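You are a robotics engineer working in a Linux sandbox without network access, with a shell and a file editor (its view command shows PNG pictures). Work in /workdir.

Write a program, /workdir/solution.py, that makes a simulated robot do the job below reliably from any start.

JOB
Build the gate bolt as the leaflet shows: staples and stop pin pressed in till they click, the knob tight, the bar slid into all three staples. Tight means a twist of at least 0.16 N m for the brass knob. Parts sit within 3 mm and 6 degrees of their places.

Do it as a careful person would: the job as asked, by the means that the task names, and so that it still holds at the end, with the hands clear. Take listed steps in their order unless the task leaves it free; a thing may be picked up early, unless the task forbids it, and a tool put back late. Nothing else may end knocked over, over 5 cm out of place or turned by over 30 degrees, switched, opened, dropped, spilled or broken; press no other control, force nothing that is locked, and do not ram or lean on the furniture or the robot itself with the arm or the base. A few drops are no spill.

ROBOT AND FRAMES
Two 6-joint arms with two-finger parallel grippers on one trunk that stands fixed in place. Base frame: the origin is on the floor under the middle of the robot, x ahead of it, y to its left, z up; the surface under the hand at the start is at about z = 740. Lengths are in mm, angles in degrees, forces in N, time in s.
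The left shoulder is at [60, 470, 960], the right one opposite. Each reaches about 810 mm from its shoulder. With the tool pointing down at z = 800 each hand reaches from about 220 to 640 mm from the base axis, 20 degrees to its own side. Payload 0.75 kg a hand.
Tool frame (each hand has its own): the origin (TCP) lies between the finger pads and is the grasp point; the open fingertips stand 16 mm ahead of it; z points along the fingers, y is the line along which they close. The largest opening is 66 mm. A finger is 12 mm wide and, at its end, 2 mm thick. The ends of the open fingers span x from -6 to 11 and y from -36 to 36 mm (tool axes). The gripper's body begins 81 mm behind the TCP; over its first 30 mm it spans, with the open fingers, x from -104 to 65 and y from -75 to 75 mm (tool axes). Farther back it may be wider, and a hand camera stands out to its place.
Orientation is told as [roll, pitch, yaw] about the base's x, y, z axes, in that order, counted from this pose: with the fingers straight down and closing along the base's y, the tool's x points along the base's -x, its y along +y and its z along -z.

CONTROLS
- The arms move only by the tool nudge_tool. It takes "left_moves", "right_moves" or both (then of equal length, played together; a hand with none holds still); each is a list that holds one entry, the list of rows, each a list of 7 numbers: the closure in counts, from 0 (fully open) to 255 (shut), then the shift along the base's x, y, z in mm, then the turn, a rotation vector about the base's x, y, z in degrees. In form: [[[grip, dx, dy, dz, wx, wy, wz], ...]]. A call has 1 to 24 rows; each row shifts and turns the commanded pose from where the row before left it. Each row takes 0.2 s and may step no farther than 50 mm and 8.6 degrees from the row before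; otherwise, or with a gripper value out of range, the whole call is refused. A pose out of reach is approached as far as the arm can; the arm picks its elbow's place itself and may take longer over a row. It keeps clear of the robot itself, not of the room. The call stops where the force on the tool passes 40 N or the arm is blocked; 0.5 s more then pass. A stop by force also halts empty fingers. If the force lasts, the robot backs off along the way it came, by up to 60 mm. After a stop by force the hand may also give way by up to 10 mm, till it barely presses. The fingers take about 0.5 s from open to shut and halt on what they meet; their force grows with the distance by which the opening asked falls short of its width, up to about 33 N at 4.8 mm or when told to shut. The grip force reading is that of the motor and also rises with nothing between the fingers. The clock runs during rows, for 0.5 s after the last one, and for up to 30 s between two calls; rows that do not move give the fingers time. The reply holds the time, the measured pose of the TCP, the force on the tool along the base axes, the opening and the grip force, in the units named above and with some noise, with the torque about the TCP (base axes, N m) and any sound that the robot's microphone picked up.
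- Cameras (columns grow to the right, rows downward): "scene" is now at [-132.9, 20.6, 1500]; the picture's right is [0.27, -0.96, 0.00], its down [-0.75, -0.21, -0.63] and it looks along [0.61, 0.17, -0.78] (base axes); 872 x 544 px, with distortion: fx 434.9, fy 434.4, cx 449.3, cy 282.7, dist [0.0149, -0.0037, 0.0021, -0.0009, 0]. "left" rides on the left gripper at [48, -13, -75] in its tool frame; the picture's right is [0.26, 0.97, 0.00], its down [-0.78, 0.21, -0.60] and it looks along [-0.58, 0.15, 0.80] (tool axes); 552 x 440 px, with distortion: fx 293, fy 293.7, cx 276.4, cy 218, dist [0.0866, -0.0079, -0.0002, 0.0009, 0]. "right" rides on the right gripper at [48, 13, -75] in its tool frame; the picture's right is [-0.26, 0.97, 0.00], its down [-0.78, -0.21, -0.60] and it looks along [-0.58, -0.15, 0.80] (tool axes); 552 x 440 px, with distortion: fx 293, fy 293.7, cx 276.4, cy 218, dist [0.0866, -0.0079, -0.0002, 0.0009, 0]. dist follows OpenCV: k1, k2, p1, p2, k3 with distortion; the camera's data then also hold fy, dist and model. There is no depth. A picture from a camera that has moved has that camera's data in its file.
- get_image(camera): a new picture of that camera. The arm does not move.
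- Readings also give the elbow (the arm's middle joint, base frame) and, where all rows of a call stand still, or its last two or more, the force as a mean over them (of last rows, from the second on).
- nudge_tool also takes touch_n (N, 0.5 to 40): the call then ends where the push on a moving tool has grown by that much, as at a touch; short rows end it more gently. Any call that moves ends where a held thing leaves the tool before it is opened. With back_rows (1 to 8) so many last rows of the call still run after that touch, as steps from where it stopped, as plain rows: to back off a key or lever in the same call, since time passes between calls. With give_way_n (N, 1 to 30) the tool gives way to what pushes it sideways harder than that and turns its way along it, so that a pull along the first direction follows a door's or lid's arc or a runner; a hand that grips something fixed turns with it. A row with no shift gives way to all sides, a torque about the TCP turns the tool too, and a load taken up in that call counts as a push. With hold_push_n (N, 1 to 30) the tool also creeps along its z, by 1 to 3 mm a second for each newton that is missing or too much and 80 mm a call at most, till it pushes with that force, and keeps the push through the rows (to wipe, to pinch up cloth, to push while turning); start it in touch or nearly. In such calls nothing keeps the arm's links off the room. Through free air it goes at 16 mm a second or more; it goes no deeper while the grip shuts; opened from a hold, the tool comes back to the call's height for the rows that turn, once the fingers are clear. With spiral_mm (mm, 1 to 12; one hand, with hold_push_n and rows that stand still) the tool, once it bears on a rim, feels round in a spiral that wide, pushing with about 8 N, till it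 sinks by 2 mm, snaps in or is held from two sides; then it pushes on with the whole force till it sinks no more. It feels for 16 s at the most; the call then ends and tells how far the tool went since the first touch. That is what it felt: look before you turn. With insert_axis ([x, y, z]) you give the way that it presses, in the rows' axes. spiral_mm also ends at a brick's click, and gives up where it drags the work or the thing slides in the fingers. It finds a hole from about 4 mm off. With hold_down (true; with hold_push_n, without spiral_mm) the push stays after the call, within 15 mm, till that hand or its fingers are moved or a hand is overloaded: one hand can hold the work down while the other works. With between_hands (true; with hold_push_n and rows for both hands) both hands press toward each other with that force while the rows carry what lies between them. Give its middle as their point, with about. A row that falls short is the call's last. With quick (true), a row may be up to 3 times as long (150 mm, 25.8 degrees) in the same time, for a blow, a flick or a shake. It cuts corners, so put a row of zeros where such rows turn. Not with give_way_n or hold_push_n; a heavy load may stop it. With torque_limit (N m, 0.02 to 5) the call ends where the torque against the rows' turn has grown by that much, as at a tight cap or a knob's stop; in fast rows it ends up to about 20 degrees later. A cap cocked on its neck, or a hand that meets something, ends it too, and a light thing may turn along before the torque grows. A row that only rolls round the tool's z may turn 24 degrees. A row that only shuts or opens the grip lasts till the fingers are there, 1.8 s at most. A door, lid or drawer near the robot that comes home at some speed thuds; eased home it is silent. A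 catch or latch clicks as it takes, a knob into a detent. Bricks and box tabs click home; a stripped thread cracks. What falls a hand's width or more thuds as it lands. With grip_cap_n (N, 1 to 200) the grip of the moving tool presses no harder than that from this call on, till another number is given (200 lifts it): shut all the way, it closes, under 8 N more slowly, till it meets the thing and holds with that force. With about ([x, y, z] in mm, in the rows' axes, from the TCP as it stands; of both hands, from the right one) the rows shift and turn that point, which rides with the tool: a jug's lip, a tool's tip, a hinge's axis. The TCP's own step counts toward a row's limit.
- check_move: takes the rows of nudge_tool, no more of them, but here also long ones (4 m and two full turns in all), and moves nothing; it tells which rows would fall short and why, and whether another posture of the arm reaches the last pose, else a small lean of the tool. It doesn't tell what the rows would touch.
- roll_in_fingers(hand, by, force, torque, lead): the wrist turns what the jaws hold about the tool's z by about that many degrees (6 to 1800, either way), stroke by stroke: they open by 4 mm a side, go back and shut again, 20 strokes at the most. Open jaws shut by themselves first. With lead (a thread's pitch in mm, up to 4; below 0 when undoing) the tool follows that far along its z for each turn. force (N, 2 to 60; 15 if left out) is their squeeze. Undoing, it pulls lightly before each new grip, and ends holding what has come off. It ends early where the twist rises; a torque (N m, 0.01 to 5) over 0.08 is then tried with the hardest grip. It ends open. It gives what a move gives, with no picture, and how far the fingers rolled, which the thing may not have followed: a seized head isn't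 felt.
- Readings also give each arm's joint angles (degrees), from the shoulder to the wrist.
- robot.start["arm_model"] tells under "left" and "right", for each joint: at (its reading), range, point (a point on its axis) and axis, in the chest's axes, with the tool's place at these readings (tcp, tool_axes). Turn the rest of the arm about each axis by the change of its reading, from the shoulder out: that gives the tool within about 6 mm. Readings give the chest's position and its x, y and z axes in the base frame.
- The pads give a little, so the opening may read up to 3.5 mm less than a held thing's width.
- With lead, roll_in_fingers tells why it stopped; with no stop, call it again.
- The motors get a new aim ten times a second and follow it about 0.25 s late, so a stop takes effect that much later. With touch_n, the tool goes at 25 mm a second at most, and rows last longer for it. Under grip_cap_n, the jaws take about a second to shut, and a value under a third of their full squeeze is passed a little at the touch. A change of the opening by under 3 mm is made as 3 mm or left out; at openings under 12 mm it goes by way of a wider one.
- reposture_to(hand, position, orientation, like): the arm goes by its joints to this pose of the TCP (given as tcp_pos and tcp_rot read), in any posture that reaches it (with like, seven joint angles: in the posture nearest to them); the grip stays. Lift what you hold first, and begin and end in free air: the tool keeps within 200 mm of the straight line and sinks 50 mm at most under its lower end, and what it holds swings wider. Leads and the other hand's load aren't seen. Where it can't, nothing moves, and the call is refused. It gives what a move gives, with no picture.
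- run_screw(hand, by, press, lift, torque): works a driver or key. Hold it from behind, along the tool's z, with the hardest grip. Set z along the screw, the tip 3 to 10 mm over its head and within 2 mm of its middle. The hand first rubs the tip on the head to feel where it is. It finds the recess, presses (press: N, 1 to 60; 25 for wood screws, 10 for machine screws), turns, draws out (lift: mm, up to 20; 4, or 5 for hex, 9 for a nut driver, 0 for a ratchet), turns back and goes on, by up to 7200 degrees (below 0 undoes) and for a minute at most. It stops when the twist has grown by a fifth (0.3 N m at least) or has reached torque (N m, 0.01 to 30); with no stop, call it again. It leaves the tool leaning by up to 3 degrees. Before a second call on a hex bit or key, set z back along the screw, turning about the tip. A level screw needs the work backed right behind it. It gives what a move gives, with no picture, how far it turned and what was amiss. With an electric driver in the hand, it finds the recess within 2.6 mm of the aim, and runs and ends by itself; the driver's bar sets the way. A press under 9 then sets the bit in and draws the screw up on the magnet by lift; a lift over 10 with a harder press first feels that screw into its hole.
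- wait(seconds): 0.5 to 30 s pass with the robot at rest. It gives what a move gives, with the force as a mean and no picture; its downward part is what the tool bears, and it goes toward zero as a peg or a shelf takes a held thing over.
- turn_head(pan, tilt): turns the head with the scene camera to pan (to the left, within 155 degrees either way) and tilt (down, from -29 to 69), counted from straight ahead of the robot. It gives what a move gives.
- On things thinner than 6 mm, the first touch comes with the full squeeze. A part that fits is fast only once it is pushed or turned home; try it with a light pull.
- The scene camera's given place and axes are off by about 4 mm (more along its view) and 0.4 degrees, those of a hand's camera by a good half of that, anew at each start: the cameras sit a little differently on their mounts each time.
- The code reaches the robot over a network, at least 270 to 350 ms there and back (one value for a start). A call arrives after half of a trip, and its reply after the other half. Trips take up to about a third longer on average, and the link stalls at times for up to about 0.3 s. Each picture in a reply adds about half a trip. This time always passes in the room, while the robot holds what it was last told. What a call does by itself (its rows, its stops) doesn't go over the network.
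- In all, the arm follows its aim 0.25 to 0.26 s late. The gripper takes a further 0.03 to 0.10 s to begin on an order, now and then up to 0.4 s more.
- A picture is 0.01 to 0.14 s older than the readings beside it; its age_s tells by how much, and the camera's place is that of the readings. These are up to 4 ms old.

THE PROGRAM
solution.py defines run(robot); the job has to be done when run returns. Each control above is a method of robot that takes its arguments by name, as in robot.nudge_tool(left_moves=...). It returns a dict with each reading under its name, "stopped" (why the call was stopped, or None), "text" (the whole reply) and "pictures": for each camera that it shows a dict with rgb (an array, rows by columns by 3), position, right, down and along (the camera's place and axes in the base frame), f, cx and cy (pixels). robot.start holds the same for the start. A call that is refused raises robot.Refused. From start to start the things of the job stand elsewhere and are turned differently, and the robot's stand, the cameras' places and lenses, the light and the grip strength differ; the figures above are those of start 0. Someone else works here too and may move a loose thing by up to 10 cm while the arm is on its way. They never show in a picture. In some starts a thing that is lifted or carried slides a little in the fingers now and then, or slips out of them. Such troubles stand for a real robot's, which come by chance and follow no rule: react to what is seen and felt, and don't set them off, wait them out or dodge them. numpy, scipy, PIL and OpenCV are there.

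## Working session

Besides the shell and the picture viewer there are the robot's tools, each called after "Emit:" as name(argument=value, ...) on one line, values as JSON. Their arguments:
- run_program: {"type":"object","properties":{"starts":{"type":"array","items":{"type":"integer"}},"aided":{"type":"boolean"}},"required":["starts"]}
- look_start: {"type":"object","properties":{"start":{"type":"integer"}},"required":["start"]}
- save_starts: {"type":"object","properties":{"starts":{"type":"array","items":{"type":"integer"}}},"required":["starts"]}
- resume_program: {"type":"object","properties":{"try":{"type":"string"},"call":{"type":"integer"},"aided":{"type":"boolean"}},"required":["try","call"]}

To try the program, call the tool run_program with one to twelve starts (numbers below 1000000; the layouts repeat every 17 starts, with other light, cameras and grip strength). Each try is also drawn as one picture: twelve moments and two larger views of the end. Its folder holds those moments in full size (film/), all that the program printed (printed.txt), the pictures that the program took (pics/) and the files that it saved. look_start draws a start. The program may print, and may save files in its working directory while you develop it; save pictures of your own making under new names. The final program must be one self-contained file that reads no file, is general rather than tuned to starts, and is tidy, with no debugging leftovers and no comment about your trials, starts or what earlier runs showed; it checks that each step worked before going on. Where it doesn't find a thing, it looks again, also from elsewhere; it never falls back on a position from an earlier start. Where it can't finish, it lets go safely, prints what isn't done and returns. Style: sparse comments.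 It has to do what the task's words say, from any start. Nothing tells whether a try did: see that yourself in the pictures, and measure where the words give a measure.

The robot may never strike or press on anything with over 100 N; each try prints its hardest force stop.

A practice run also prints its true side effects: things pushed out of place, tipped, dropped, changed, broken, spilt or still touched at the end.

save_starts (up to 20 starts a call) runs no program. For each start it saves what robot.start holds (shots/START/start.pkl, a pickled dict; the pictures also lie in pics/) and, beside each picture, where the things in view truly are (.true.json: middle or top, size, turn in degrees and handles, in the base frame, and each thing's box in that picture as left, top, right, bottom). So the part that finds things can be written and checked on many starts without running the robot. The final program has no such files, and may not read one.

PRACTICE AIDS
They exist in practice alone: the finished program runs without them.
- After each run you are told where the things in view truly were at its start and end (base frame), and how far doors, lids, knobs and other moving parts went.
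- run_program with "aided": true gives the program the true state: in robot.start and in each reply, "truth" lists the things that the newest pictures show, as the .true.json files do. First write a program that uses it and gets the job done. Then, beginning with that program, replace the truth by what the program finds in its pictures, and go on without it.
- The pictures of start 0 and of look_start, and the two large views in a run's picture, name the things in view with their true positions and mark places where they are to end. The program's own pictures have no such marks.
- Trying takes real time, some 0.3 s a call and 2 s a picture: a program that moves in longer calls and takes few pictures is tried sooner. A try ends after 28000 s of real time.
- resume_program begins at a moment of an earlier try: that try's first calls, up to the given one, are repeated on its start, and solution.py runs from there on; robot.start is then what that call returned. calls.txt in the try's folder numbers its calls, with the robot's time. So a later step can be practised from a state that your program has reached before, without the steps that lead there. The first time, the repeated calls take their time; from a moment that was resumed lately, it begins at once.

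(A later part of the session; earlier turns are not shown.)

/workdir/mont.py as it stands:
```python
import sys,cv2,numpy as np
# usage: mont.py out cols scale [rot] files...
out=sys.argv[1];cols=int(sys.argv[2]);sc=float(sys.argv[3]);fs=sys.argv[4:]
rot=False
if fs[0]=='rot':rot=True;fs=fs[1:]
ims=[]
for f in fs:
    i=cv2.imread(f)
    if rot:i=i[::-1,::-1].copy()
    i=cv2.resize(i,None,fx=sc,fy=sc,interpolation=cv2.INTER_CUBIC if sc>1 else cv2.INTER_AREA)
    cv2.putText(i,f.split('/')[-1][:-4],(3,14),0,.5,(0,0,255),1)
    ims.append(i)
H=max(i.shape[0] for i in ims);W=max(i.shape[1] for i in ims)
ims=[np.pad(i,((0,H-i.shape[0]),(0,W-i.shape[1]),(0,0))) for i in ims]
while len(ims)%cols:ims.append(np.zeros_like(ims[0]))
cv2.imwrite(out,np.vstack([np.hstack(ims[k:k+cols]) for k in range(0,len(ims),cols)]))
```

Emit:
run_program(starts=[167,168,169,170,171,172,173,174,175,176], aided=true)

```text
start 167: the program ran to its end; ended at 2713 s after 1195 calls; force stops 0; side effects: none; picture: runs/063_start167/film.png
truly, at the start (base frame, mm): oak show board middle [511.0, -42.0, 758.0], turned -95.0 degrees; back plate middle [339.0, -6.0, 742.0], turned -122.0 degrees; keeper plate middle [581.0, 233.0, 742.0], turned 152.0 degrees; slide bar middle [351.0, 284.0, 760.0], turned -91.0 degrees; guide staple middle [564.0, -299.0, 747.0], turned 172.0 degrees; guide staple middle [293.0, -302.0, 747.0], turned 124.0 degrees; guide staple middle [296.0, -144.0, 747.0], turned 161.0 degrees; brass knob middle [438.0, -255.0, 753.0], turned 69.0 degrees; stop pin middle [390.0, -118.0, 748.0], turned 118.0 degrees; staple rack middle [370.0, -280.0, 752.0], turned -90.0 degrees; plate rest middle [362.0, 242.0, 747.0], turned -85.0 degrees
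truly, at the end (base frame, mm): oak show board middle [513.0, 384.0, 758.0], turned -94.0 degrees; back plate middle [514.0, 394.0, 770.0], turned 86.0 degrees; keeper plate middle [505.0, 282.0, 770.0], turned -95.0 degrees; slide bar middle [512.0, 364.0, 779.0], turned -94.0 degrees; guide staple middle [505.0, 282.0, 774.0], turned 85.0 degrees; guide staple middle [511.0, 349.0, 774.0], turned -94.0 degrees; guide staple middle [518.0, 439.0, 774.0], turned 86.0 degrees; brass knob middle [513.0, 382.0, 797.0], turned 76.0 degrees; stop pin middle [523.0, 509.0, 771.0], turned 83.0 degrees; staple rack middle [370.0, -280.0, 752.0], turned -90.0 degrees; plate rest middle [362.0, 242.0, 747.0], turned -85.0 degrees
BUILT

start 168: the program ran to its end; ended at 2565 s after 1113 calls; force stops 0; side effects: none; picture: runs/063_start168/film.png
truly, at the start (base frame, mm): oak show board middle [566.0, -16.0, 758.0], turned -91.0 degrees; back plate middle [368.0, 379.0, 753.0], turned 49.0 degrees; keeper plate middle [345.0, 174.0, 756.0], turned -176.0 degrees; slide bar middle [593.0, 228.0, 746.0], turned -154.0 degrees; guide staple middle [295.0, -233.0, 747.0], turned 68.0 degrees; guide staple middle [376.0, 41.0, 747.0], turned -43.0 degrees; guide staple middle [458.0, 5.0, 747.0], turned 140.0 degrees; brass knob middle [358.0, -79.0, 753.0], turned 65.0 degrees; stop pin middle [475.0, -229.0, 748.0], turned -83.0 degrees; plate rest middle [370.0, 238.0, 747.0], turned -99.0 degrees; staple rack middle [370.0, -280.0, 752.0], turned -90.0 degrees
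truly, at the end (base frame, mm): oak show board middle [518.0, 266.0, 758.0], turned -95.0 degrees; back plate middle [520.0, 276.0, 770.0], turned -95.0 degrees; keeper plate middle [510.0, 164.0, 770.0], turned 85.0 degrees; slide bar middle [517.0, 246.0, 779.0], turned -95.0 degrees; guide staple middle [510.0, 164.0, 774.0], turned -95.0 degrees; guide staple middle [515.0, 231.0, 774.0], turned 86.0 degrees; guide staple middle [523.0, 321.0, 774.0], turned 86.0 degrees; brass knob middle [518.0, 264.0, 797.0], turned 70.0 degrees; stop pin middle [529.0, 391.0, 771.0], turned 52.0 degrees; staple rack middle [370.0, -280.0, 752.0], turned -90.0 degrees; plate rest middle [370.0, 238.0, 747.0], turned -99.0 degrees
BUILT

start 169: the program ran to its end; ended at 1133 s after 454 calls; force stops 1, the hardest at 40 N; side effects: none; picture: runs/063_start169/film.png
truly, at the start (base frame, mm): oak show board middle [590.0, -94.0, 758.0], turned 107.0 degrees; back plate middle [507.0, 357.0, 756.0], turned 96.0 degrees; keeper plate middle [503.0, 173.0, 756.0], turned -54.0 degrees; slide bar middle [326.0, 74.0, 746.0], turned -108.0 degrees; guide staple middle [448.0, -44.0, 747.0], turned -85.0 degrees; guide staple middle [308.0, -97.0, 747.0], turned 122.0 degrees; guide staple middle [569.0, -315.0, 747.0], turned -81.0 degrees; brass knob middle [383.0, -130.0, 753.0], turned 22.0 degrees; stop pin middle [467.0, -168.0, 748.0], turned -15.0 degrees; staple rack middle [353.0, -271.0, 752.0], turned -93.0 degrees; plate rest middle [507.0, 240.0, 747.0], turned -71.0 degrees; leaflet middle [821.0, -84.0, 873.0], turned -95.0 degrees
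truly, at the end (base frame, mm): oak show board middle [549.0, -268.0, 758.0], turned 79.0 degrees; back plate middle [496.0, -158.0, 759.0], turned 79.0 degrees; keeper plate middle [503.0, 173.0, 756.0], turned -54.0 degrees; slide bar middle [326.0, 74.0, 746.0], turned -108.0 degrees; guide staple middle [448.0, -44.0, 747.0], turned -85.0 degrees; guide staple middle [308.0, -97.0, 747.0], turned 122.0 degrees; guide staple middle [428.0, -309.0, 747.0], turned 90.0 degrees; brass knob middle [383.0, -130.0, 753.0], turned 22.0 degrees; stop pin middle [466.0, -116.0, 748.0], turned -109.0 degrees; staple rack middle [353.0, -271.0, 752.0], turned -93.0 degrees
GAVE UP lay the back plate on its pegs it went wrong too often

start 170: the program ran to its end; ended at 2467 s after 1081 calls; force stops 0; side effects: none; picture: runs/063_start170/film.png
truly, at the start (base frame, mm): oak show board middle [558.0, 98.0, 758.0], turned -86.0 degrees; back plate middle [403.0, 539.0, 753.0], turned 66.0 degrees; keeper plate middle [351.0, 354.0, 757.0], turned 44.0 degrees; slide bar middle [515.0, 417.0, 754.0], turned -168.0 degrees; guide staple middle [357.0, 183.0, 747.0], turned 163.0 degrees; guide staple middle [573.0, -258.0, 747.0], turned 4.0 degrees; guide staple middle [314.0, 8.0, 747.0], turned -56.0 degrees; brass knob middle [302.0, -158.0, 753.0], turned -145.0 degrees; stop pin middle [343.0, -347.0, 748.0], turned -60.0 degrees; staple rack middle [370.0, -180.0, 752.0], turned -90.0 degrees; plate rest middle [381.0, 389.0, 747.0], turned -72.0 degrees
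truly, at the end (base frame, mm): oak show board middle [524.0, 209.0, 758.0], turned -4.0 degrees; back plate middle [514.0, 210.0, 770.0], turned -4.0 degrees; keeper plate middle [626.0, 203.0, 770.0], turned -4.0 degrees; slide bar middle [545.0, 208.0, 779.0], turned -4.0 degrees; guide staple middle [469.0, 213.0, 774.0], turned 176.0 degrees; guide staple middle [626.0, 203.0, 774.0], turned 176.0 degrees; guide staple middle [559.0, 207.0, 774.0], turned 176.0 degrees; brass knob middle [527.0, 210.0, 797.0], turned -168.0 degrees; stop pin middle [399.0, 218.0, 771.0], turned -160.0 degrees; plate rest middle [333.0, 380.0, 747.0], turned -102.0 degrees; staple rack middle [370.0, -180.0, 752.0], turned -90.0 degrees
BUILT

start 171: the program ran to its end; ended at 2225 s after 985 calls; force stops 0; side effects: none; picture: runs/063_start171/film.png
truly, at the start (base frame, mm): oak show board middle [617.0, 75.0, 758.0], turned 93.0 degrees; back plate middle [386.0, 53.0, 742.0], turned -88.0 degrees; keeper plate middle [338.0, 427.0, 752.0], turned 43.0 degrees; slide bar middle [601.0, 393.0, 746.0], turned 49.0 degrees; guide staple middle [393.0, -456.0, 747.0], turned -49.0 degrees; guide staple middle [475.0, -156.0, 747.0], turned 56.0 degrees; guide staple middle [481.0, -55.0, 747.0], turned 140.0 degrees; brass knob middle [312.0, -34.0, 753.0], turned -157.0 degrees; stop pin middle [321.0, -304.0, 748.0], turned 81.0 degrees; staple rack middle [370.0, -230.0, 752.0], turned -90.0 degrees; plate rest middle [398.0, 363.0, 747.0], turned -110.0 degrees
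truly, at the end (base frame, mm): oak show board middle [531.0, 263.0, 758.0], turned 57.0 degrees; back plate middle [525.0, 255.0, 770.0], turned -123.0 degrees; keeper plate middle [587.0, 348.0, 770.0], turned -123.0 degrees; slide bar middle [542.0, 280.0, 779.0], turned 57.0 degrees; guide staple middle [587.0, 348.0, 774.0], turned -123.0 degrees; guide staple middle [550.0, 292.0, 774.0], turned -123.0 degrees; guide staple middle [500.0, 217.0, 774.0], turned -123.0 degrees; brass knob middle [532.0, 265.0, 797.0], turned -137.0 degrees; stop pin middle [462.0, 158.0, 771.0], turned -13.0 degrees; plate rest middle [398.0, 363.0, 747.0], turned -110.0 degrees; staple rack middle [370.0, -230.0, 752.0], turned -90.0 degrees
BUILT

start 172: the program ran to its end; ended at 2808 s after 1202 calls; force stops 0; side effects: none; picture: runs/063_start172/film.png
truly, at the start (base frame, mm): oak show board middle [556.0, -43.0, 758.0], turned -104.0 degrees; back plate middle [608.0, 263.0, 742.0], turned -127.0 degrees; keeper plate middle [461.0, 340.0, 756.0], turned 52.0 degrees; slide bar middle [367.0, 10.0, 746.0], turned -49.0 degrees; guide staple middle [619.0, -275.0, 747.0], turned 34.0 degrees; guide staple middle [373.0, -108.0, 747.0], turned -127.0 degrees; guide staple middle [302.0, -325.0, 747.0], turned 12.0 degrees; brass knob middle [316.0, -144.0, 753.0], turned 93.0 degrees; stop pin middle [576.0, -272.0, 748.0], turned -49.0 degrees; staple rack middle [370.0, -280.0, 752.0], turned -90.0 degrees; plate rest middle [381.0, 267.0, 747.0], turned -105.0 degrees
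truly, at the end (base frame, mm): oak show board middle [525.0, 240.0, 758.0], turned -99.0 degrees; back plate middle [526.0, 250.0, 770.0], turned 81.0 degrees; keeper plate middle [508.0, 139.0, 770.0], turned 81.0 degrees; slide bar middle [522.0, 220.0, 779.0], turned -99.0 degrees; guide staple middle [508.0, 140.0, 774.0], turned 80.0 degrees; guide staple middle [534.0, 294.0, 774.0], turned 80.0 degrees; guide staple middle [519.0, 206.0, 774.0], turned 80.0 degrees; brass knob middle [525.0, 238.0, 797.0], turned 44.0 degrees; stop pin middle [545.0, 364.0, 771.0], turned 112.0 degrees; staple rack middle [370.0, -280.0, 752.0], turned -90.0 degrees; plate rest middle [381.0, 267.0, 747.0], turned -105.0 degrees
BUILT

start 173: the program ran to its end; ended at 2225 s after 982 calls; force stops 0; side effects: none; picture: runs/063_start173/film.png
truly, at the start (base frame, mm): oak show board middle [587.0, 124.0, 758.0], turned -87.0 degrees; back plate middle [360.0, 586.0, 755.0], turned 135.0 degrees; keeper plate middle [626.0, 371.0, 742.0], turned -104.0 degrees; slide bar middle [358.0, 379.0, 760.0], turned -25.0 degrees; guide staple middle [445.0, 164.0, 747.0], turned -145.0 degrees; guide staple middle [305.0, -180.0, 747.0], turned -6.0 degrees; guide staple middle [409.0, 81.0, 747.0], turned -5.0 degrees; brass knob middle [304.0, 4.0, 753.0], turned -123.0 degrees; stop pin middle [403.0, -235.0, 748.0], turned -90.0 degrees; staple rack middle [370.0, -80.0, 752.0], turned -90.0 degrees; plate rest middle [373.0, 467.0, 747.0], turned -87.0 degrees
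truly, at the end (base frame, mm): oak show board middle [532.0, 259.0, 758.0], turned -87.0 degrees; back plate middle [532.0, 269.0, 770.0], turned -87.0 degrees; keeper plate middle [539.0, 157.0, 770.0], turned -87.0 degrees; slide bar middle [534.0, 239.0, 779.0], turned -87.0 degrees; guide staple middle [529.0, 314.0, 774.0], turned 93.0 degrees; guide staple middle [538.0, 157.0, 774.0], turned 93.0 degrees; guide staple middle [535.0, 224.0, 774.0], turned 93.0 degrees; brass knob middle [533.0, 257.0, 797.0], turned 88.0 degrees; stop pin middle [525.0, 384.0, 771.0], turned -7.0 degrees; plate rest middle [373.0, 467.0, 747.0], turned -87.0 degrees
BUILT

start 174: the program ran to its end; ended at 2689 s after 1148 calls; force stops 0; side effects: none; picture: runs/063_start174/film.png
truly, at the start (base frame, mm): oak show board middle [515.0, 62.0, 758.0], turned -95.0 degrees; back plate middle [339.0, 459.0, 756.0], turned -156.0 degrees; keeper plate middle [289.0, 118.0, 742.0], turned 73.0 degrees; slide bar middle [501.0, 345.0, 746.0], turned -80.0 degrees; guide staple middle [536.0, -141.0, 747.0], turned 136.0 degrees; guide staple middle [362.0, 112.0, 747.0], turned -90.0 degrees; guide staple middle [447.0, -230.0, 747.0], turned 41.0 degrees; brass knob middle [269.0, -255.0, 753.0], turned -89.0 degrees; stop pin middle [271.0, 17.0, 748.0], turned 2.0 degrees; staple rack middle [320.0, -180.0, 752.0], turned -90.0 degrees; plate rest middle [345.0, 370.0, 747.0], turned -90.0 degrees; leaflet middle [724.0, 25.0, 873.0], turned -89.0 degrees
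truly, at the end (base frame, mm): oak show board middle [481.0, 153.0, 758.0], turned -94.0 degrees; back plate middle [482.0, 163.0, 770.0], turned -94.0 degrees; keeper plate middle [474.0, 51.0, 770.0], turned 86.0 degrees; slide bar middle [479.0, 133.0, 779.0], turned -94.0 degrees; guide staple middle [478.0, 118.0, 774.0], turned 85.0 degrees; guide staple middle [485.0, 208.0, 774.0], turned 85.0 degrees; guide staple middle [473.0, 51.0, 774.0], turned 86.0 degrees; brass knob middle [480.0, 151.0, 797.0], turned 136.0 degrees; stop pin middle [490.0, 278.0, 771.0], turned -128.0 degrees; plate rest middle [345.0, 370.0, 747.0], turned -90.0 degrees; staple rack middle [320.0, -180.0, 752.0], turned -90.0 degrees
BUILT

start 175: the program ran to its end; ended at 2922 s after 1292 calls; force stops 0; side effects: none; picture: runs/063_start175/film.png
truly, at the start (base frame, mm): oak show board middle [561.0, 76.0, 758.0], turned -93.0 degrees; back plate middle [429.0, 517.0, 756.0], turned -12.0 degrees; keeper plate middle [331.0, 182.0, 742.0], turned -77.0 degrees; slide bar middle [439.0, 348.0, 756.0], turned 97.0 degrees; guide staple middle [328.0, 82.0, 747.0], turned 113.0 degrees; guide staple middle [445.0, 92.0, 747.0], turned 44.0 degrees; guide staple middle [553.0, -176.0, 747.0], turned -156.0 degrees; brass knob middle [304.0, -191.0, 753.0], turned -82.0 degrees; stop pin middle [435.0, -180.0, 748.0], turned 162.0 degrees; staple rack middle [370.0, -180.0, 752.0], turned -90.0 degrees; plate rest middle [432.0, 418.0, 747.0], turned -83.0 degrees
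truly, at the end (base frame, mm): oak show board middle [498.0, 161.0, 758.0], turned -130.0 degrees; back plate middle [504.0, 169.0, 770.0], turned -130.0 degrees; keeper plate middle [433.0, 82.0, 770.0], turned 50.0 degrees; slide bar middle [485.0, 146.0, 779.0], turned -130.0 degrees; guide staple middle [533.0, 204.0, 774.0], turned -129.0 degrees; guide staple middle [476.0, 134.0, 774.0], turned -130.0 degrees; guide staple middle [433.0, 83.0, 774.0], turned 51.0 degrees; brass knob middle [497.0, 160.0, 797.0], turned -157.0 degrees; stop pin middle [578.0, 257.0, 771.0], turned 151.0 degrees; plate rest middle [434.0, 418.0, 747.0], turned -83.0 degrees; staple rack middle [370.0, -180.0, 752.0], turned -90.0 degrees
BUILT

start 176: the program ran to its end; ended at 2891 s after 1266 calls; force stops 0; side effects: none; picture: runs/063_start176/film.png
truly, at the start (base frame, mm): oak show board middle [547.0, -26.0, 758.0], turned 81.0 degrees; back plate middle [443.0, 372.0, 756.0], turned -45.0 degrees; keeper plate middle [417.0, 17.0, 742.0], turned 99.0 degrees; slide bar middle [365.0, 220.0, 746.0], turned 155.0 degrees; guide staple middle [312.0, 82.0, 747.0], turned -98.0 degrees; guide staple middle [386.0, 115.0, 747.0], turned -127.0 degrees; guide staple middle [414.0, -51.0, 747.0], turned -103.0 degrees; brass knob middle [305.0, 46.0, 753.0], turned -88.0 degrees; stop pin middle [353.0, -128.0, 748.0], turned 142.0 degrees; staple rack middle [307.0, -128.0, 752.0], turned -90.0 degrees; plate rest middle [478.0, 377.0, 747.0], turned -65.0 degrees
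truly, at the end (base frame, mm): oak show board middle [462.0, 152.0, 758.0], turned 18.0 degrees; back plate middle [453.0, 149.0, 770.0], turned -162.0 degrees; keeper plate middle [559.0, 184.0, 770.0], turned -161.0 degrees; slide bar middle [481.0, 158.0, 779.0], turned 18.0 degrees; guide staple middle [495.0, 164.0, 774.0], turned -162.0 degrees; guide staple middle [559.0, 184.0, 774.0], turned 18.0 degrees; guide staple middle [410.0, 135.0, 774.0], turned -161.0 degrees; brass knob middle [464.0, 153.0, 797.0], turned 36.0 degrees; stop pin middle [343.0, 113.0, 771.0], turned -157.0 degrees; plate rest middle [478.0, 377.0, 747.0], turned -65.0 degrees
BUILT
```

```bash
cd /workdir; for s in 167 168 170 171 172 173 174 175 176; do ./I 063_start$s | cut -c1-110 | sed 's/INJECT [0-9]* //'; done; W=190 ./L 063_start169 'open_to|travel|send|settle|see_board' | sed -n '/lay_the_back/,$p' | head -90
```

```text
== 063_start167
keeper plate at [597. 384. 950.]  [([593, 379, 742], 0)]
TROUBLE 123 bring_the_board_within_reach the held thing left the tool
TROUBLE 302 lay_the_keeper_plate_on_its_pegs the held thing left the tool
TROUBLE 331 lay_the_keeper_plate_on_its_pegs the held thing left the tool
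bar at [465. 398. 811.]  [([459, 394, 774], 0)]
knob at [ 435. -164.  792.]  [([421, -164, 754], 90)]
pin at [ 403. -104.  779.]  [([396, -106, 748], 90)]
== 063_start168
bar at [593. 247. 775.]  [([593, 241, 746], 0)]
staple at [401. 175. 802.]  [([295, -233, 747], 90), ([404, 173, 757], 90), ([523, 321, 774], 0)]
staple at [ 353. -136.  800.]  [([324, -136, 747], 90), ([515, 231, 774], 0), ([523, 321, 774], 0)]
knob at [363. -76. 784.]  [([360, -79, 754], 90)]
pin at [ 460. -202.  803.]  [([456, -206, 748], 90)]
== 063_start170
TROUBLE 20 find_the_board the left camera does not see the board as expected
staple at [373.  54. 776.]  [([546, 270, 774], 0), ([573, -258, 747], 90), ([371, 59, 747], 90)]
staple at [ 562. -224.  782.]  [([546, 270, 774], 0), ([543, -201, 747], 90), ([519, 185, 774], 0)]
knob at [374. -36. 791.]  [([373, -34, 754], 90)]
*** 820 ['heard: pop'] None
TROUBLE 842 screw_the_knob_in the board has moved
pin at [ 348. -342.  802.]  [([344, -342, 748], 90)]
== 063_start171
bar at [586. 443. 785.]  [([584, 443, 746], 0)]
keeper plate at [527. 377. 803.]  [([518, 385, 759], 29)]
knob at [316. -37. 786.]  [([315, -38, 754], 90)]
pin at [387. -97. 784.]  [([387, -54, 748], 90)]
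== 063_start172
back plate at [573. 442. 788.]  [([574, 441, 742], 0)]
keeper plate at [492. 335. 805.]  [([493, 336, 772], 9)]
TROUBLE 368 press_staple_1_in the staple has moved
staple at [ 372. -168.  788.]  [([619, -275, 747], 90), ([535, 294, 774], 0), ([376, -166, 770], 82
staple at [ 559. -211.  797.]  [([566, -212, 747], 90), ([535, 294, 774], 0), ([520, 206, 774], 0)]
knob at [ 347. -119.  798.]  [([355, -121, 754], 90)]
pin at [ 440. -128.  777.]  [([446, -129, 748], 90)]
== 063_start173
keeper plate at [606. 423. 775.]  [([611, 424, 742], 0)]
back plate at [464. 486. 792.]  [([468, 486, 752], 7)]
keeper plate at [582. 306. 810.]  [([605, 309, 761], 30)]
knob at [332.  59. 801.]  [([333, 55, 752], 71)]
pin at [ 395. -112.  806.]  [([442, -128, 748], 90)]
== 063_start174
staple at [ 497. -101.  781.]  [([504, -98, 747], 90), ([486, 207, 774], 0), ([447, -230, 747], 90)
knob at [ 270. -251.  807.]  [([268, -255, 754], 90)]
TROUBLE 614 screw_the_knob_in the held thing left the tool
TROUBLE 647 screw_the_knob_in the grip on the knob failed
TROUBLE 665 screw_the_knob_in the grip on the knob failed
TROUBLE 687 screw_the_knob_in the grip on the knob failed
TROUBLE 709 screw_the_knob_in the grip on the knob failed
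TROUBLE 736 screw_the_knob_in the grip on the knob failed
TROUBLE 764 screw_the_knob_in the grip on the knob failed
pin at [363. 209. 810.]  [([365, 170, 748], 90)]
== 063_start175
keeper plate at [337. 176. 779.]  [([338, 175, 742], 0)]
staple at [339. 110. 798.]  [([340, 108, 747], 90), ([362, -2, 747], 90), ([553, -176, 747], 90)]
TROUBLE 314 press_staple_1_in something is in the way of the fingers
TROUBLE 336 press_staple_1_in something is in the way of the fingers
TROUBLE 358 press_staple_1_in something is in the way of the fingers
TROUBLE 632 start_the_bar the held thing left the tool
*** 797 ['heard: pop, pop'] None
knob at [479. 115. 847.]  [([558, 53, 752], 71)]
pin at [ 436. -178.  800.]  [([436, -180, 748], 90)]
== 063_start176
keeper plate at [585. 409. 815.]  [([588, 399, 742], 0)]
staple at [525. 426. 790.]  [([495, 163, 774], 0), ([576, 430, 747], 90), ([409, 135, 774], 0)]
*** 687 ['heard: pop'] None
knob at [383. 277. 781.]  [([412, 273, 760], 180)]
TROUBLE 842 screw_the_knob_in the knob has slid in the fingers
TROUBLE 883 screw_the_knob_in the knob has slid in the fingers
TROUBLE 924 screw_the_knob_in the knob has slid in the fingers
TROUBLE 966 screw_the_knob_in the knob has swung too far in the fingers
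pin at [ 366. -111.  782.]  [([362, -115, 748], 90)]
##### lay_the_back_plate_on_its_pegs 156 t 443.2 real 281 cpu 48
=== ck lay_the_back_plate_on_its_pegs 156
156 > fetch back plate[510 363 749] (@[-10. 0. 0.],@[-10. 0. 0.]) (@[-10. 0. 0.],@[-10. 0. 0.])
  156-163 examine back plate[510 363 749] => back plate[503 359 757] cpu1.7
      fit[6]x7 s=0.63 n=289 d= [-0.4 -1. 0. 0. -0.1 0.2]
      fit[9]x7 s=0.89 n=511 d= [-1.2 4.6 0.5 -9.2 -4.1 0.6]
  163 > move back plate[503 359 757] (grip(z[ 0. 0. -1.],o66,w1.00),grip(z[ 0. 0. -1.],o66,w1.00),grip(z[-0.14 0. -0.99],o66,w0.89))
    163-163 plan_move back plate[503 359 757] (grip(z[ 0. 0. -1.],o66,w1.00),grip(z[ 0. 0. -1.],o66,w1.00),grip(z[-0.14 0. -0.99],o66,w0.89)) () => (left,grip(z[ 0. 0. -1.],o66,w1.00),@[0. 0
    163 > pick left back plate[503 359 757] grip(z[ 0. 0. -1.],o66,w1.00) @[0. 0. 0.]
      167-167 confirm View back plate[503 359 757] 
          fit[9]x1 s=0.97 n=252 d= [-0. 0.3 -0.2 -0.1 0.1 -0.1]
      168-172 creep @[501.3 365.2 771.6] [ 3.5 0. 16.2] 4.50 [ 0.1 0. -1. ] => -0.53 miss [ 0.5 -0.1 0.5 -0.3 -0.4 -0. ] F[1.4, -0.8, -1.3] 
    163-174 pick 
    174 > put_down left @[383. 0. 740.]
      177-182 creep @[384.7 3. 757.8] => 0.26 miss [-1.4 2.3 -0.5 1.1 0.2 -0.1] F[4.7, -6.6, -3.3] 
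    174-184 put_down 
  163-184 move => True cpu1.8
  184-190 examine back plate[383 0 742] => back plate[384 -3 743] 
      fit[9]x4 s=0.89 n=623 d= [ 1.3 -2.7 0.2 0.1 -0.1 0.2]
  190 > pick right back plate[384 -3 743] grip(z[ 0.14 0. -0.99],o66,w0.89) @[0. 0. 0.]
    192-192 confirm View back plate[384 -3 743] 
        fit[9]x1 s=0.95 n=227 d= [-0.3 -0.3 -0.1 -0.1 0. -0.1]
    193-198 creep @[384.6 -2. 759.3] [ 3.5 0. 16.2] 4.50 [ 0. -0. -1.] => -0.09 miss [ 0.4 0.2 0.1 -0.2 -0.1 0. ] F[-0.7, -2.0, 0.3] 
  190-202 pick 
156-202 fetch => @[-10. 0. 0.] cpu5.0
202 > insert @[-10. 0. 0.] 8.60 3.30 0
INJECT 208 back plate at [ 505. -163. 811.] truth [([496.0, -158.0, 759.0], 40)]
202-208 insert => !! injected drop 
TROUBLE 208 lay_the_back_plate_on_its_pegs injected drop
208 > recover
  208 > let_go left
  208-209 let_go 
  209 > let_go right
  209-210 let_go 
  210-212 review 
      fit[16]x13 s=0.69 n=206 d= [-0.5 0.1 -0. -0. 0. -0.1]
      fit[9]x13 s=0.98 n=124 d= [-0.1 -0. 0. -0. 0. 3. ]
      fit[6]x13 s=0.97 n=83 d= [ 0.6 0.9 -0.2 -0. 0. -0.1]
  212 > seek back plate[ 550 -272 742]
    215-220 examine back plate[ 490 -203 742] 
        fit[16]x7 s=0.91 n=326 d= [ 0.2 0. -0.1 -0. -0. 0. ]
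        fit[9]x7 s=0.44 n=442 d= [ 6.1 7.9 -13.6 6.4 18. 0.2]
    220-225 examine back plate[ 499 -176 742] 
        fit[16]x7 s=0.88 n=420 d= [-0.1 -0.1 0.1 -0. 0. -0.1]
        fit[9]x7 s=0.42 n=483 d= [ 0.4 2.1 -0.1 -0.2 -0.4 0. ]
    225-230 examine back plate[ 487 -230 742] 
        fit[16]x7 s=0.87 n=276 d= [-0.1 -0.1 0. 0.1 -0. 0.1]
        fit[9]x7 s=0.29 n=457 d= [ 6.4 11.9 -7.6 -2.4 -22.6 0.3]
    230-236 examine back plate[ 466 -215 742] 
        fit[16]x10 s=0.85 n=335 d= [-0. 0.1 -0.1 0. 0. -0.1]
        fit[9]x10 s=0.98 n=216 d= [-0.6 -0. -0.3 -0. -0. -0. ]
    236-240 examine back plate[ 550 -272 742] 
        fit[16]x7 s=0.80 n=416 d= [ 0.1 0. 0.2 -0. -0. -0. ]
        fit[9]x7 s=0.06 n=612 d= [ 2.1 -4.3 -0.5 7.4 -10.2 1.6]
    242-247 examine back plate[ 494 -151 742] => back plate[ 495 -156 759] 
        fit[16]x7 s=0.86 n=125 d= [-0.2 0.2 0. -0. -0. 0.1]
        fit[9]x7 s=0.69 n=592 d= [ 0.2 -0.4 3. -2.2 -9.4 -0.5]
  212-247 seek cpu8.2
208-247 recover cpu8.9
247 > fetch back plate[ 495 -156 759] (@[-10. 0. 0.],@[-10. 0. 0.]) (@[-10. 0. 0.],@[-10. 0. 0.])
  247-251 examine back plate[ 495 -156 759] => back plate[ 495 -157 760] 
      fit[16]x7 s=0.93 n=213 d= [ 0. -0.1 0.1 -0.1 0. 0.1]
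      fit[9]x7 s=0.94 n=538 d= [ 0. -0. -0. -0. -0. 0.]
  251 > pick right back plate[ 495 -157 760] grip(z[-0.41 0. -0.91],o66,w0.39) @[0. 0. 0.]
    254-254 confirm View back plate[ 494 -157 759] 
        fit[9]x1 s=0.93 n=324 d= [-0.3 -0. -0.3 0. 0.1 -0. ]
    255-262 creep @[ 488.7 -135.4 770.7] [ 3.5 0. 16.2] 4.50 [ 0.6 -0.1 -0.8] => 4.23 miss [ 2.6 -1.1 -3.6 -0.1 0.1 -0.4] F[0.6, 1.4, 0.8] 
  251-262 pick => !! something is in the way of the fingers 
247-262 fetch => !! something is in the way of the fingers cpu1.9
TROUBLE 262 lay_the_back_plate_on_its_pegs something is in the way of the fingers
262 > recover
  262 > let_go left
  262-263 let_go 
  263 > let_go right
  263-266 let_go 
  266-268 review 
      fit[16]x13 s=0.73 n=190 d= [-0.8 0.3 0. -0. 0. -0.3]
      fit[9]x13 s=0.98 n=124 d= [ 0.4 0. 0.1 -0. 0. 2.9]
      fit[6]x13 s=0.98 n=82 d= [ 0.6 1. -0.1 -0. 0. -0. ]
  268 > seek
  268-268 seek 
262-268 recover 
268 > fetch back plate[ 494 -157 759] (@[-10. 0. 0.],@[-10. 0. 0.]) (@[-10. 0. 0.],@[-10. 0. 0.])
  268-273 examine back plate[ 494 -157 759] => back plate[ 495 -157 759] 
      fit[16]x7 s=0.92 n=188 d= [ 0.1 -0.1 -0. -0.1 0. -0.1]
      fit[9]x7 s=0.92 n=543 d= [ 0.4 0. 0.1 -0. -0.1 0. ]
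  273 > pick right back plate[ 495 -157 759] grip(z[-0.28 0. -0.96],o66,w0.46) @[0. 0. 0.]
    275-275 confirm View back plate[ 494 -157 759] 
        fit[9]x1 s=0.94 n=306 d= [-0.5 -0.2 -0.1 0. 0.1 -0.1]
      *** 285 [] stopped in row 4 (right hand): the force on the tool passed its limit at 40 N (the readings are from after the stop); the commanded pose is now the measured one
```

```bash
cd /workdir && W=170 ./L 063_start169 'open_to|travel|send|see_board|fit\[|let_go|review|recover|seek|examine|confirm|fetch' | sed -n '/273 > pick/,$p' | head -50; sed -n 1,200p src/f_room.py
```

```text
  273 > pick right back plate[ 495 -157 759] grip(z[-0.28 0. -0.96],o66,w0.46) @[0. 0. 0.]
    275-277 settle @[ 479.8 -135.9 781.1] 1.50 3 miss [ 0.2 -1. -0.8 0.2 -0. -0.5] F[2.0, 2.0, -2.0] 
      *** 285 [] stopped in row 4 (right hand): the force on the tool passed its limit at 40 N (the readings are from after the stop); the commanded pose is now the measu
    277-285 creep @[ 488. -137.4 771.1] [ 3.5 0. 16.2] 4.50 [ 0.6 -0.1 -0.8] => !! the right arm was stopped: stopped in row 4 (right hand): the force on the tool passed 
  273-285 pick => !! the right arm was stopped: stopped in row 4 (right hand): the force on the tool passed its limit at 40 N (the readings are from after the stop); the 
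TROUBLE 285 lay_the_back_plate_on_its_pegs the right arm was stopped: stopped in row 4 (right hand): the force on the tool passed its limit at 40 N (the readings are from
  296 > pick right back plate[ 495 -157 759] grip(z[ 0. 0. -1.],o66,w0.60) @[0. 0. 0.]
    298-300 settle @[ 477.4 -139.8 782.1] 1.50 3 miss [ 0.6 -0.2 -0.3 -0.5 0.2 0.2] F[1.2, 1.3, -3.7] 
    300-310 creep @[ 485.6 -141.5 772.2] [ 3.5 0. 16.2] 4.50 [ 0.6 -0.1 -0.8] => 1.90 miss [-1. -3.3 -3.5 0.1 1. -0.4] F[3.9, 5.3, -1.1] 
  296-310 pick => !! something is in the way of the fingers 
TROUBLE 310 lay_the_back_plate_on_its_pegs something is in the way of the fingers
  321 > pick right back plate[ 495 -157 759] grip(z[-0.14 0. -0.99],o66,w0.53) @[0. 0. 0.]
    323-324 settle @[ 477.7 -137.9 782.3] 1.50 3 miss [ 1.2 0.8 1.3 0.2 0.1 -0.1] F[2.1, 1.8, -1.4] 
    324-332 creep @[ 485.9 -139.5 772.3] [ 3.5 0. 16.2] 4.50 [ 0.6 -0.1 -0.8] => 1.56 miss [-0.8 -2.1 -2.5 0.6 0.5 -0.1] F[-3.6, -3.7, 1.1] 
  321-332 pick => !! something is in the way of the fingers 
TROUBLE 332 lay_the_back_plate_on_its_pegs something is in the way of the fingers
  343 > pick right back plate[ 495 -157 759] grip(z[ 0.14 0. -0.99],o66,w0.53) @[0. 0. 0.]
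    345-348 settle @[ 477.8 -141.9 782. ] 1.50 3 miss [-0. 0.9 0. 0.1 -0.1 0.6] F[-3.9, -4.8, 1.5] 
    348-358 creep @[ 486. -143.5 772. ] [ 3.5 0. 16.2] 4.50 [ 0.6 -0.1 -0.8] => 1.90 miss [-1.1 -3.6 -3.2 -0.5 0.1 -0.2] F[-4.4, -5.3, 2.6] 
  343-358 pick => !! something is in the way of the fingers 
TROUBLE 358 lay_the_back_plate_on_its_pegs something is in the way of the fingers
  370 > pick right back plate[ 495 -157 759] grip(z[-0.41 0. -0.91],o66,w0.39) @[0. 0. 0.]
    372-373 settle @[ 479.2 -133.8 781.5] 1.50 3 miss [ 0.1 0.4 -2.1 0. 0.5 -0.1] F[-0.3, -0.6, 0.2] 
    373-381 creep @[ 487.4 -135.4 771.5] [ 3.5 0. 16.2] 4.50 [ 0.6 -0.1 -0.8] => 3.12 miss [ 1.1 -3.7 -2.9 -0.4 0.3 -0.7] F[-3.0, -2.8, 1.8] 
  370-381 pick => !! something is in the way of the fingers 
TROUBLE 381 lay_the_back_plate_on_its_pegs something is in the way of the fingers
  392 > pick right back plate[ 495 -156 760] grip(z[-0.28 0. -0.96],o66,w0.46) @[0. 0. 0.]
    394-395 settle @[ 477.9 -135.4 782.1] 1.50 3 miss [-0.1 0.5 1.9 0.2 -0.1 -0.3] F[-0.3, -0.9, 0.0] 
    395-402 creep @[ 486.1 -137. 772.2] [ 3.5 0. 16.2] 4.50 [ 0.6 -0.1 -0.8] => 2.89 miss [ 1.3 -2.8 -2.7 -0.4 0.5 -0.5] F[3.1, 5.2, -1.3] 
  392-402 pick => !! something is in the way of the fingers 
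TROUBLE 402 lay_the_back_plate_on_its_pegs something is in the way of the fingers
  413 > pick right back plate[ 495 -156 759] grip(z[-0.41 0. -0.91],o66,w0.66) @[0. 0. 0.]
    415-416 settle @[ 479. -143.1 780.8] 1.50 3 miss [-0.7 1.2 -1.5 0.2 0. 0.3] F[3.0, 2.8, -1.0] 
    416-424 creep @[ 487.2 -144.6 770.8] [ 3.5 0. 16.2] 4.50 [ 0.6 -0.1 -0.8] => 4.21 miss [ 2.5 -2.8 -3.5 -0.3 0.4 -0.6] F[7.7, 10.1, 0.3] 
  413-424 pick => !! something is in the way of the fingers 
TROUBLE 424 lay_the_back_plate_on_its_pegs something is in the way of the fingers
  435 > pick right back plate[ 495 -156 759] grip(z[-0.28 0. -0.96],o66,w0.77) @[0. 0. 0.]
    437-440 settle @[ 478.3 -145.1 781.3] 1.50 3 miss [ 0.1 -0.7 -0.4 -0.2 -0.2 0.2] F[1.2, 1.9, -1.7] 
    440-448 creep @[ 486.5 -146.6 771.3] [ 3.5 0. 16.2] 4.50 [ 0.6 -0.1 -0.8] => 3.61 miss [ 1.9 -2.3 -3.3 -0.2 0.3 -0.5] F[-3.5, -2.3, 2.6] 
  435-448 pick => !! something is in the way of the fingers 
TROUBLE 448 lay_the_back_plate_on_its_pegs something is in the way of the fingers
GAVE UP it went wrong too often
=== ck end 448
FINAL [('back plate', [97.9, 73.0, -9.0], 40), ('keeper plate', [424.1, 129.3, -12.0], 0), ('bar', [293.2, 284.2, -22.0], 0), ('staple', [200.6, 141.9, -21.0], 90), ('sta


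class Thing:
    """`lying` is its usual pose on a point of the table and `odd` lists the others.
    `carry` lists grips to move it with, `mount` those to build it in with."""

    def __init__(self, name, shape, lying=np.eye(4), carry=(), mount=None, odd=()):
        self.name, self.lying, self.odd, self.pose = name, lying, list(odd), lying
        self.carry, self.mount, self.mark = carry, mount or carry, None
        self.reshape(shape)

    def reshape(self, shape):
        self.shape = shape
        solids = [X for X, material in shape if material not in ('hole', 'steel')]
        self.lo, self.hi = np.array([X.min(0) for X in solids]), np.array([X.max(0) for X in solids])
        self.middle = (self.lo.min(0) + self.hi.max(0)) / 2
        self.radius, self.corners = norm(self.hi.max(0) - self.middle), np.concatenate(solids)
        self.skin = np.concatenate([lattice(*np.c_[lo, hi].ravel(), 12) for lo, hi in zip(self.lo, self.hi)])

    @property
    def centre(self):
        return apply(self.pose, self.middle)

    @property
    def solid(self):
        return placed(self.shape, self.pose)

    def at(self, M):
        other = copy.copy(self)
        other.pose = M
        return other

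    def laid_at(self, point, yaw=0):
        return self.at(pose((*point[:2], TABLE), (0, 0, yaw)) @ self.lying)

    def showing(self, M):
        """Its shape as it shows in a pose. Steep faces of the bar mirror the table and give no edge."""
        if self.name != 'bar':
            return self.shape
        return BAR_BODY + [piece for normal, pieces in BAR_FACES if M[2, :3] @ normal > 0.35 for piece in pieces]

    def gaps(self, X):
        X = apply(inv(self.pose), X)[:, None]
        out = np.maximum(self.lo - X, X - self.hi)
        return (norm(np.maximum(out, 0), axis=2) + np.minimum(out.max(2), 0)).min(1)

    def distance(self, X, horizon=60):
        return self.gaps(X[norm(X - self.centre, axis=1) < self.radius + horizon]).min(initial=horizon)

    def surroundings(self, margin=15):
        """Points that have to be in view to see the whole of it."""
        X = apply(self.pose, box(*np.c_[self.lo.min(0), self.hi.max(0)].ravel())) - self.centre
        return self.centre + np.r_[X * [1 + margin / self.radius, 1 + margin / self.radius, 1], X / 4]


def spread(poses, X):
    poses = np.reshape(poses, (-1, 4, 4))
    return (np.einsum('pij,nj->pni', poses[:, :3, :3], X) + poses[:, None, :3, 3]).reshape(-1, 3)


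def finger_points(opening):
    return np.concatenate([FINGER * [1, s, 1] + [0, s * opening / 2, 0] for s in (1, -1)])


def clearance(X, things, table=True):
    return min([X[:, 2].min() - TABLE if table else 60] + [thing.distance(X) for thing in things])


def grasp(point, approach, closing):
    """The tool's pose with the ends of the fingers at a point."""
    z = np.asarray(approach, float) / norm(approach)
    y = closing - z * (z @ closing)
    R = np.c_[np.cross(y, z), y, z] / [norm(y), norm(y), 1]
    return pose(point - R @ TIP, R)


def above(G, height):
    """A pose from which the open fingers come down to G without moving sideways."""
    up = EZ - G[:3, 1] * G[2, 1]
    return pose(up * height / norm(up)) @ G


def aimed(hand, point, distance, yaw, lean, tilt):
    """The tool's pose at which its camera sees a point just beyond the fingertips."""
    camera = MOUNT[hand][:3, 3]
    ray = 0.25 * EX - camera / norm(camera)
    R = rot(yaw * EZ) @ rot(lean * EX) @ rot(tilt * EY) @ DOWN[:3, :3]
    return pose(point - R @ (camera + ray * distance / norm(ray)), R)


Grip = collections.namedtuple('Grip', 'pose width opening weight')


def grips(point, down, across, width, tilts, margins=(8, 4.5), weight=1.0, rise=0.0):
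    """Grips across a part. A leaning tool is set higher by `rise` times the sine of its lean."""
    return [Grip(grasp(point - down * rise * abs(np.sin(tilt * RAD)), rot(across * tilt) @ down, across * sign), width,
                 min(width + 2 * margin, WIDEST), weight * (1 - abs(tilt) / 70) * (1 if margin == margins[0] else 0.8))
            for tilt in tilts for sign in (1, -1) for margin in margins]


def slanted(point, width):
    """The grip on a lying part that leaves the hand clear of the board once the part stands upright."""
    approach = rot(40 * EY) @ EX
    G = grasp(point, approach, np.cross(EX, approach))
    return [Grip(G, width, width + 16, 1), Grip(G, width, width + 9, 0.8)]


def plate_grips(x, across, width):
    return grips((x, 0, 1), -EZ, across, width, (0, 8, -8, 16, -16, 24, -24), (8,), 1 - abs(x) / 25, 4.9)


def bar_grips(x):
    return grips((x, 0, -1.5), -EZ, EY, 18, (0, 10, -10, 20, -20, 30, -30), (7, 4.5), rise=4.9)


def on_side(height, middle):
    return shift(z=height) @ turn(y=90) @ shift(z=-middle)


def small_grips(*spots):
    return [grip for point, across, width, weight in spots
            for grip in grips(point, EX, across, width, LEANS, weight=weight, rise=3)]


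LEANS = (0, 12, -12, 24, -24, 36, -36, 48, -48)
KINDS = {thing.name: thing for thing in (
    Thing('board', BOARD, shift(z=BOARD_H)),
    Thing('rack', RACK),
    Thing('rest', REST),
    Thing('back plate', BACK, carry=[grip for x in (0, 10, -10) for grip in plate_grips(x, EY, 54)]),
    Thing('keeper plate', KEEPER, carry=plate_grips(0, EY, 54) + plate_grips(0, EX, 52)),
    Thing('bar', BAR, shift(z=6), bar_grips(0), odd=[shift(z=9) @ turn(x=90)]),
    Thing('knob', KNOB, on_side(13, 12.8),
          small_grips(((7.5, 0, 21), EY, 26, 1), ((5, 0, 3), EY, 15, 0.5), ((3, 0, 12.8), EZ, 39.6, 0.3)),
          slanted((2.5, 0, 18.5), 26), [shift(z=32.6) @ DOWN]),
    Thing('staple', STAPLE, on_side(7, 1.1),
          small_grips(((4.5, 0, 8), EY, 32, 1), ((4, 0, 15.7), EZ, 5, 0.5), *[((4, y, 6), EY, 6, 0.45) for y in (13, -13)]),
          slanted((0, 0, 9), 32), [shift(z=18.2) @ DOWN, shift(z=16) @ turn(x=90), shift(z=16)]),
    Thing('pin', PIN, on_side(8, 3), small_grips(((5, 0, 8), EY, 15.5, 1), ((4, 0, -7), EY, 5.7, 0.45), ((3, 0, 3), EZ, 34, 0.3)),
          slanted((2, 0, 7), 15.5), [shift(z=13.8)]))}
ROBOT = Thing('robot', [(box(0, 188, -700, 700, 700, 842), 'metal')]
              + [(box(0, 203, y - 90, y + 90, 700, 900), 'metal') for y in (-470, 470)])
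MIDWAY = Thing('midway', [(box(270, 450, -90, 90, TABLE, TABLE + 20), 'green')])


def best_of(options, bound, exact):
    """The option whose exact merit is highest and above zero. `bound` is a quick upper limit of that merit."""
    top, choice = 0, None
    for limit, option in sorted(((bound(option), option) for option in options), key=lambda pair: -pair[0]):
        if limit <= top:
            break
        merit = min(limit, exact(option))
        if merit > top:
            top, choice = merit, option
    return choice
```

```bash
cd /workdir && ls runs/063_start169/*.jpg | sed -n '/f02[5-9]/p' | tr '\n' ' '; python3 mont.py v/a.png 3 0.55 runs/063_start169/f0251_examine*.jpg runs/063_start169/f0254_confirm0.jpg
```

```text
runs/063_start169/f0251_examine0.jpg runs/063_start169/f0251_examine1.jpg runs/063_start169/f0254_confirm0.jpg runs/063_start169/f0268_review0.jpg runs/063_start169/f0273_examine0.jpg runs/063_start169/f0273_examine1.jpg runs/063_start169/f0275_confirm0.jpg runs/063_start169/f0291_review0.jpg runs/063_start169/f0296_examine0.jpg runs/063_start169/f0296_examine1.jpg runs/063_start169/f0298_confirm0.jpg 
```

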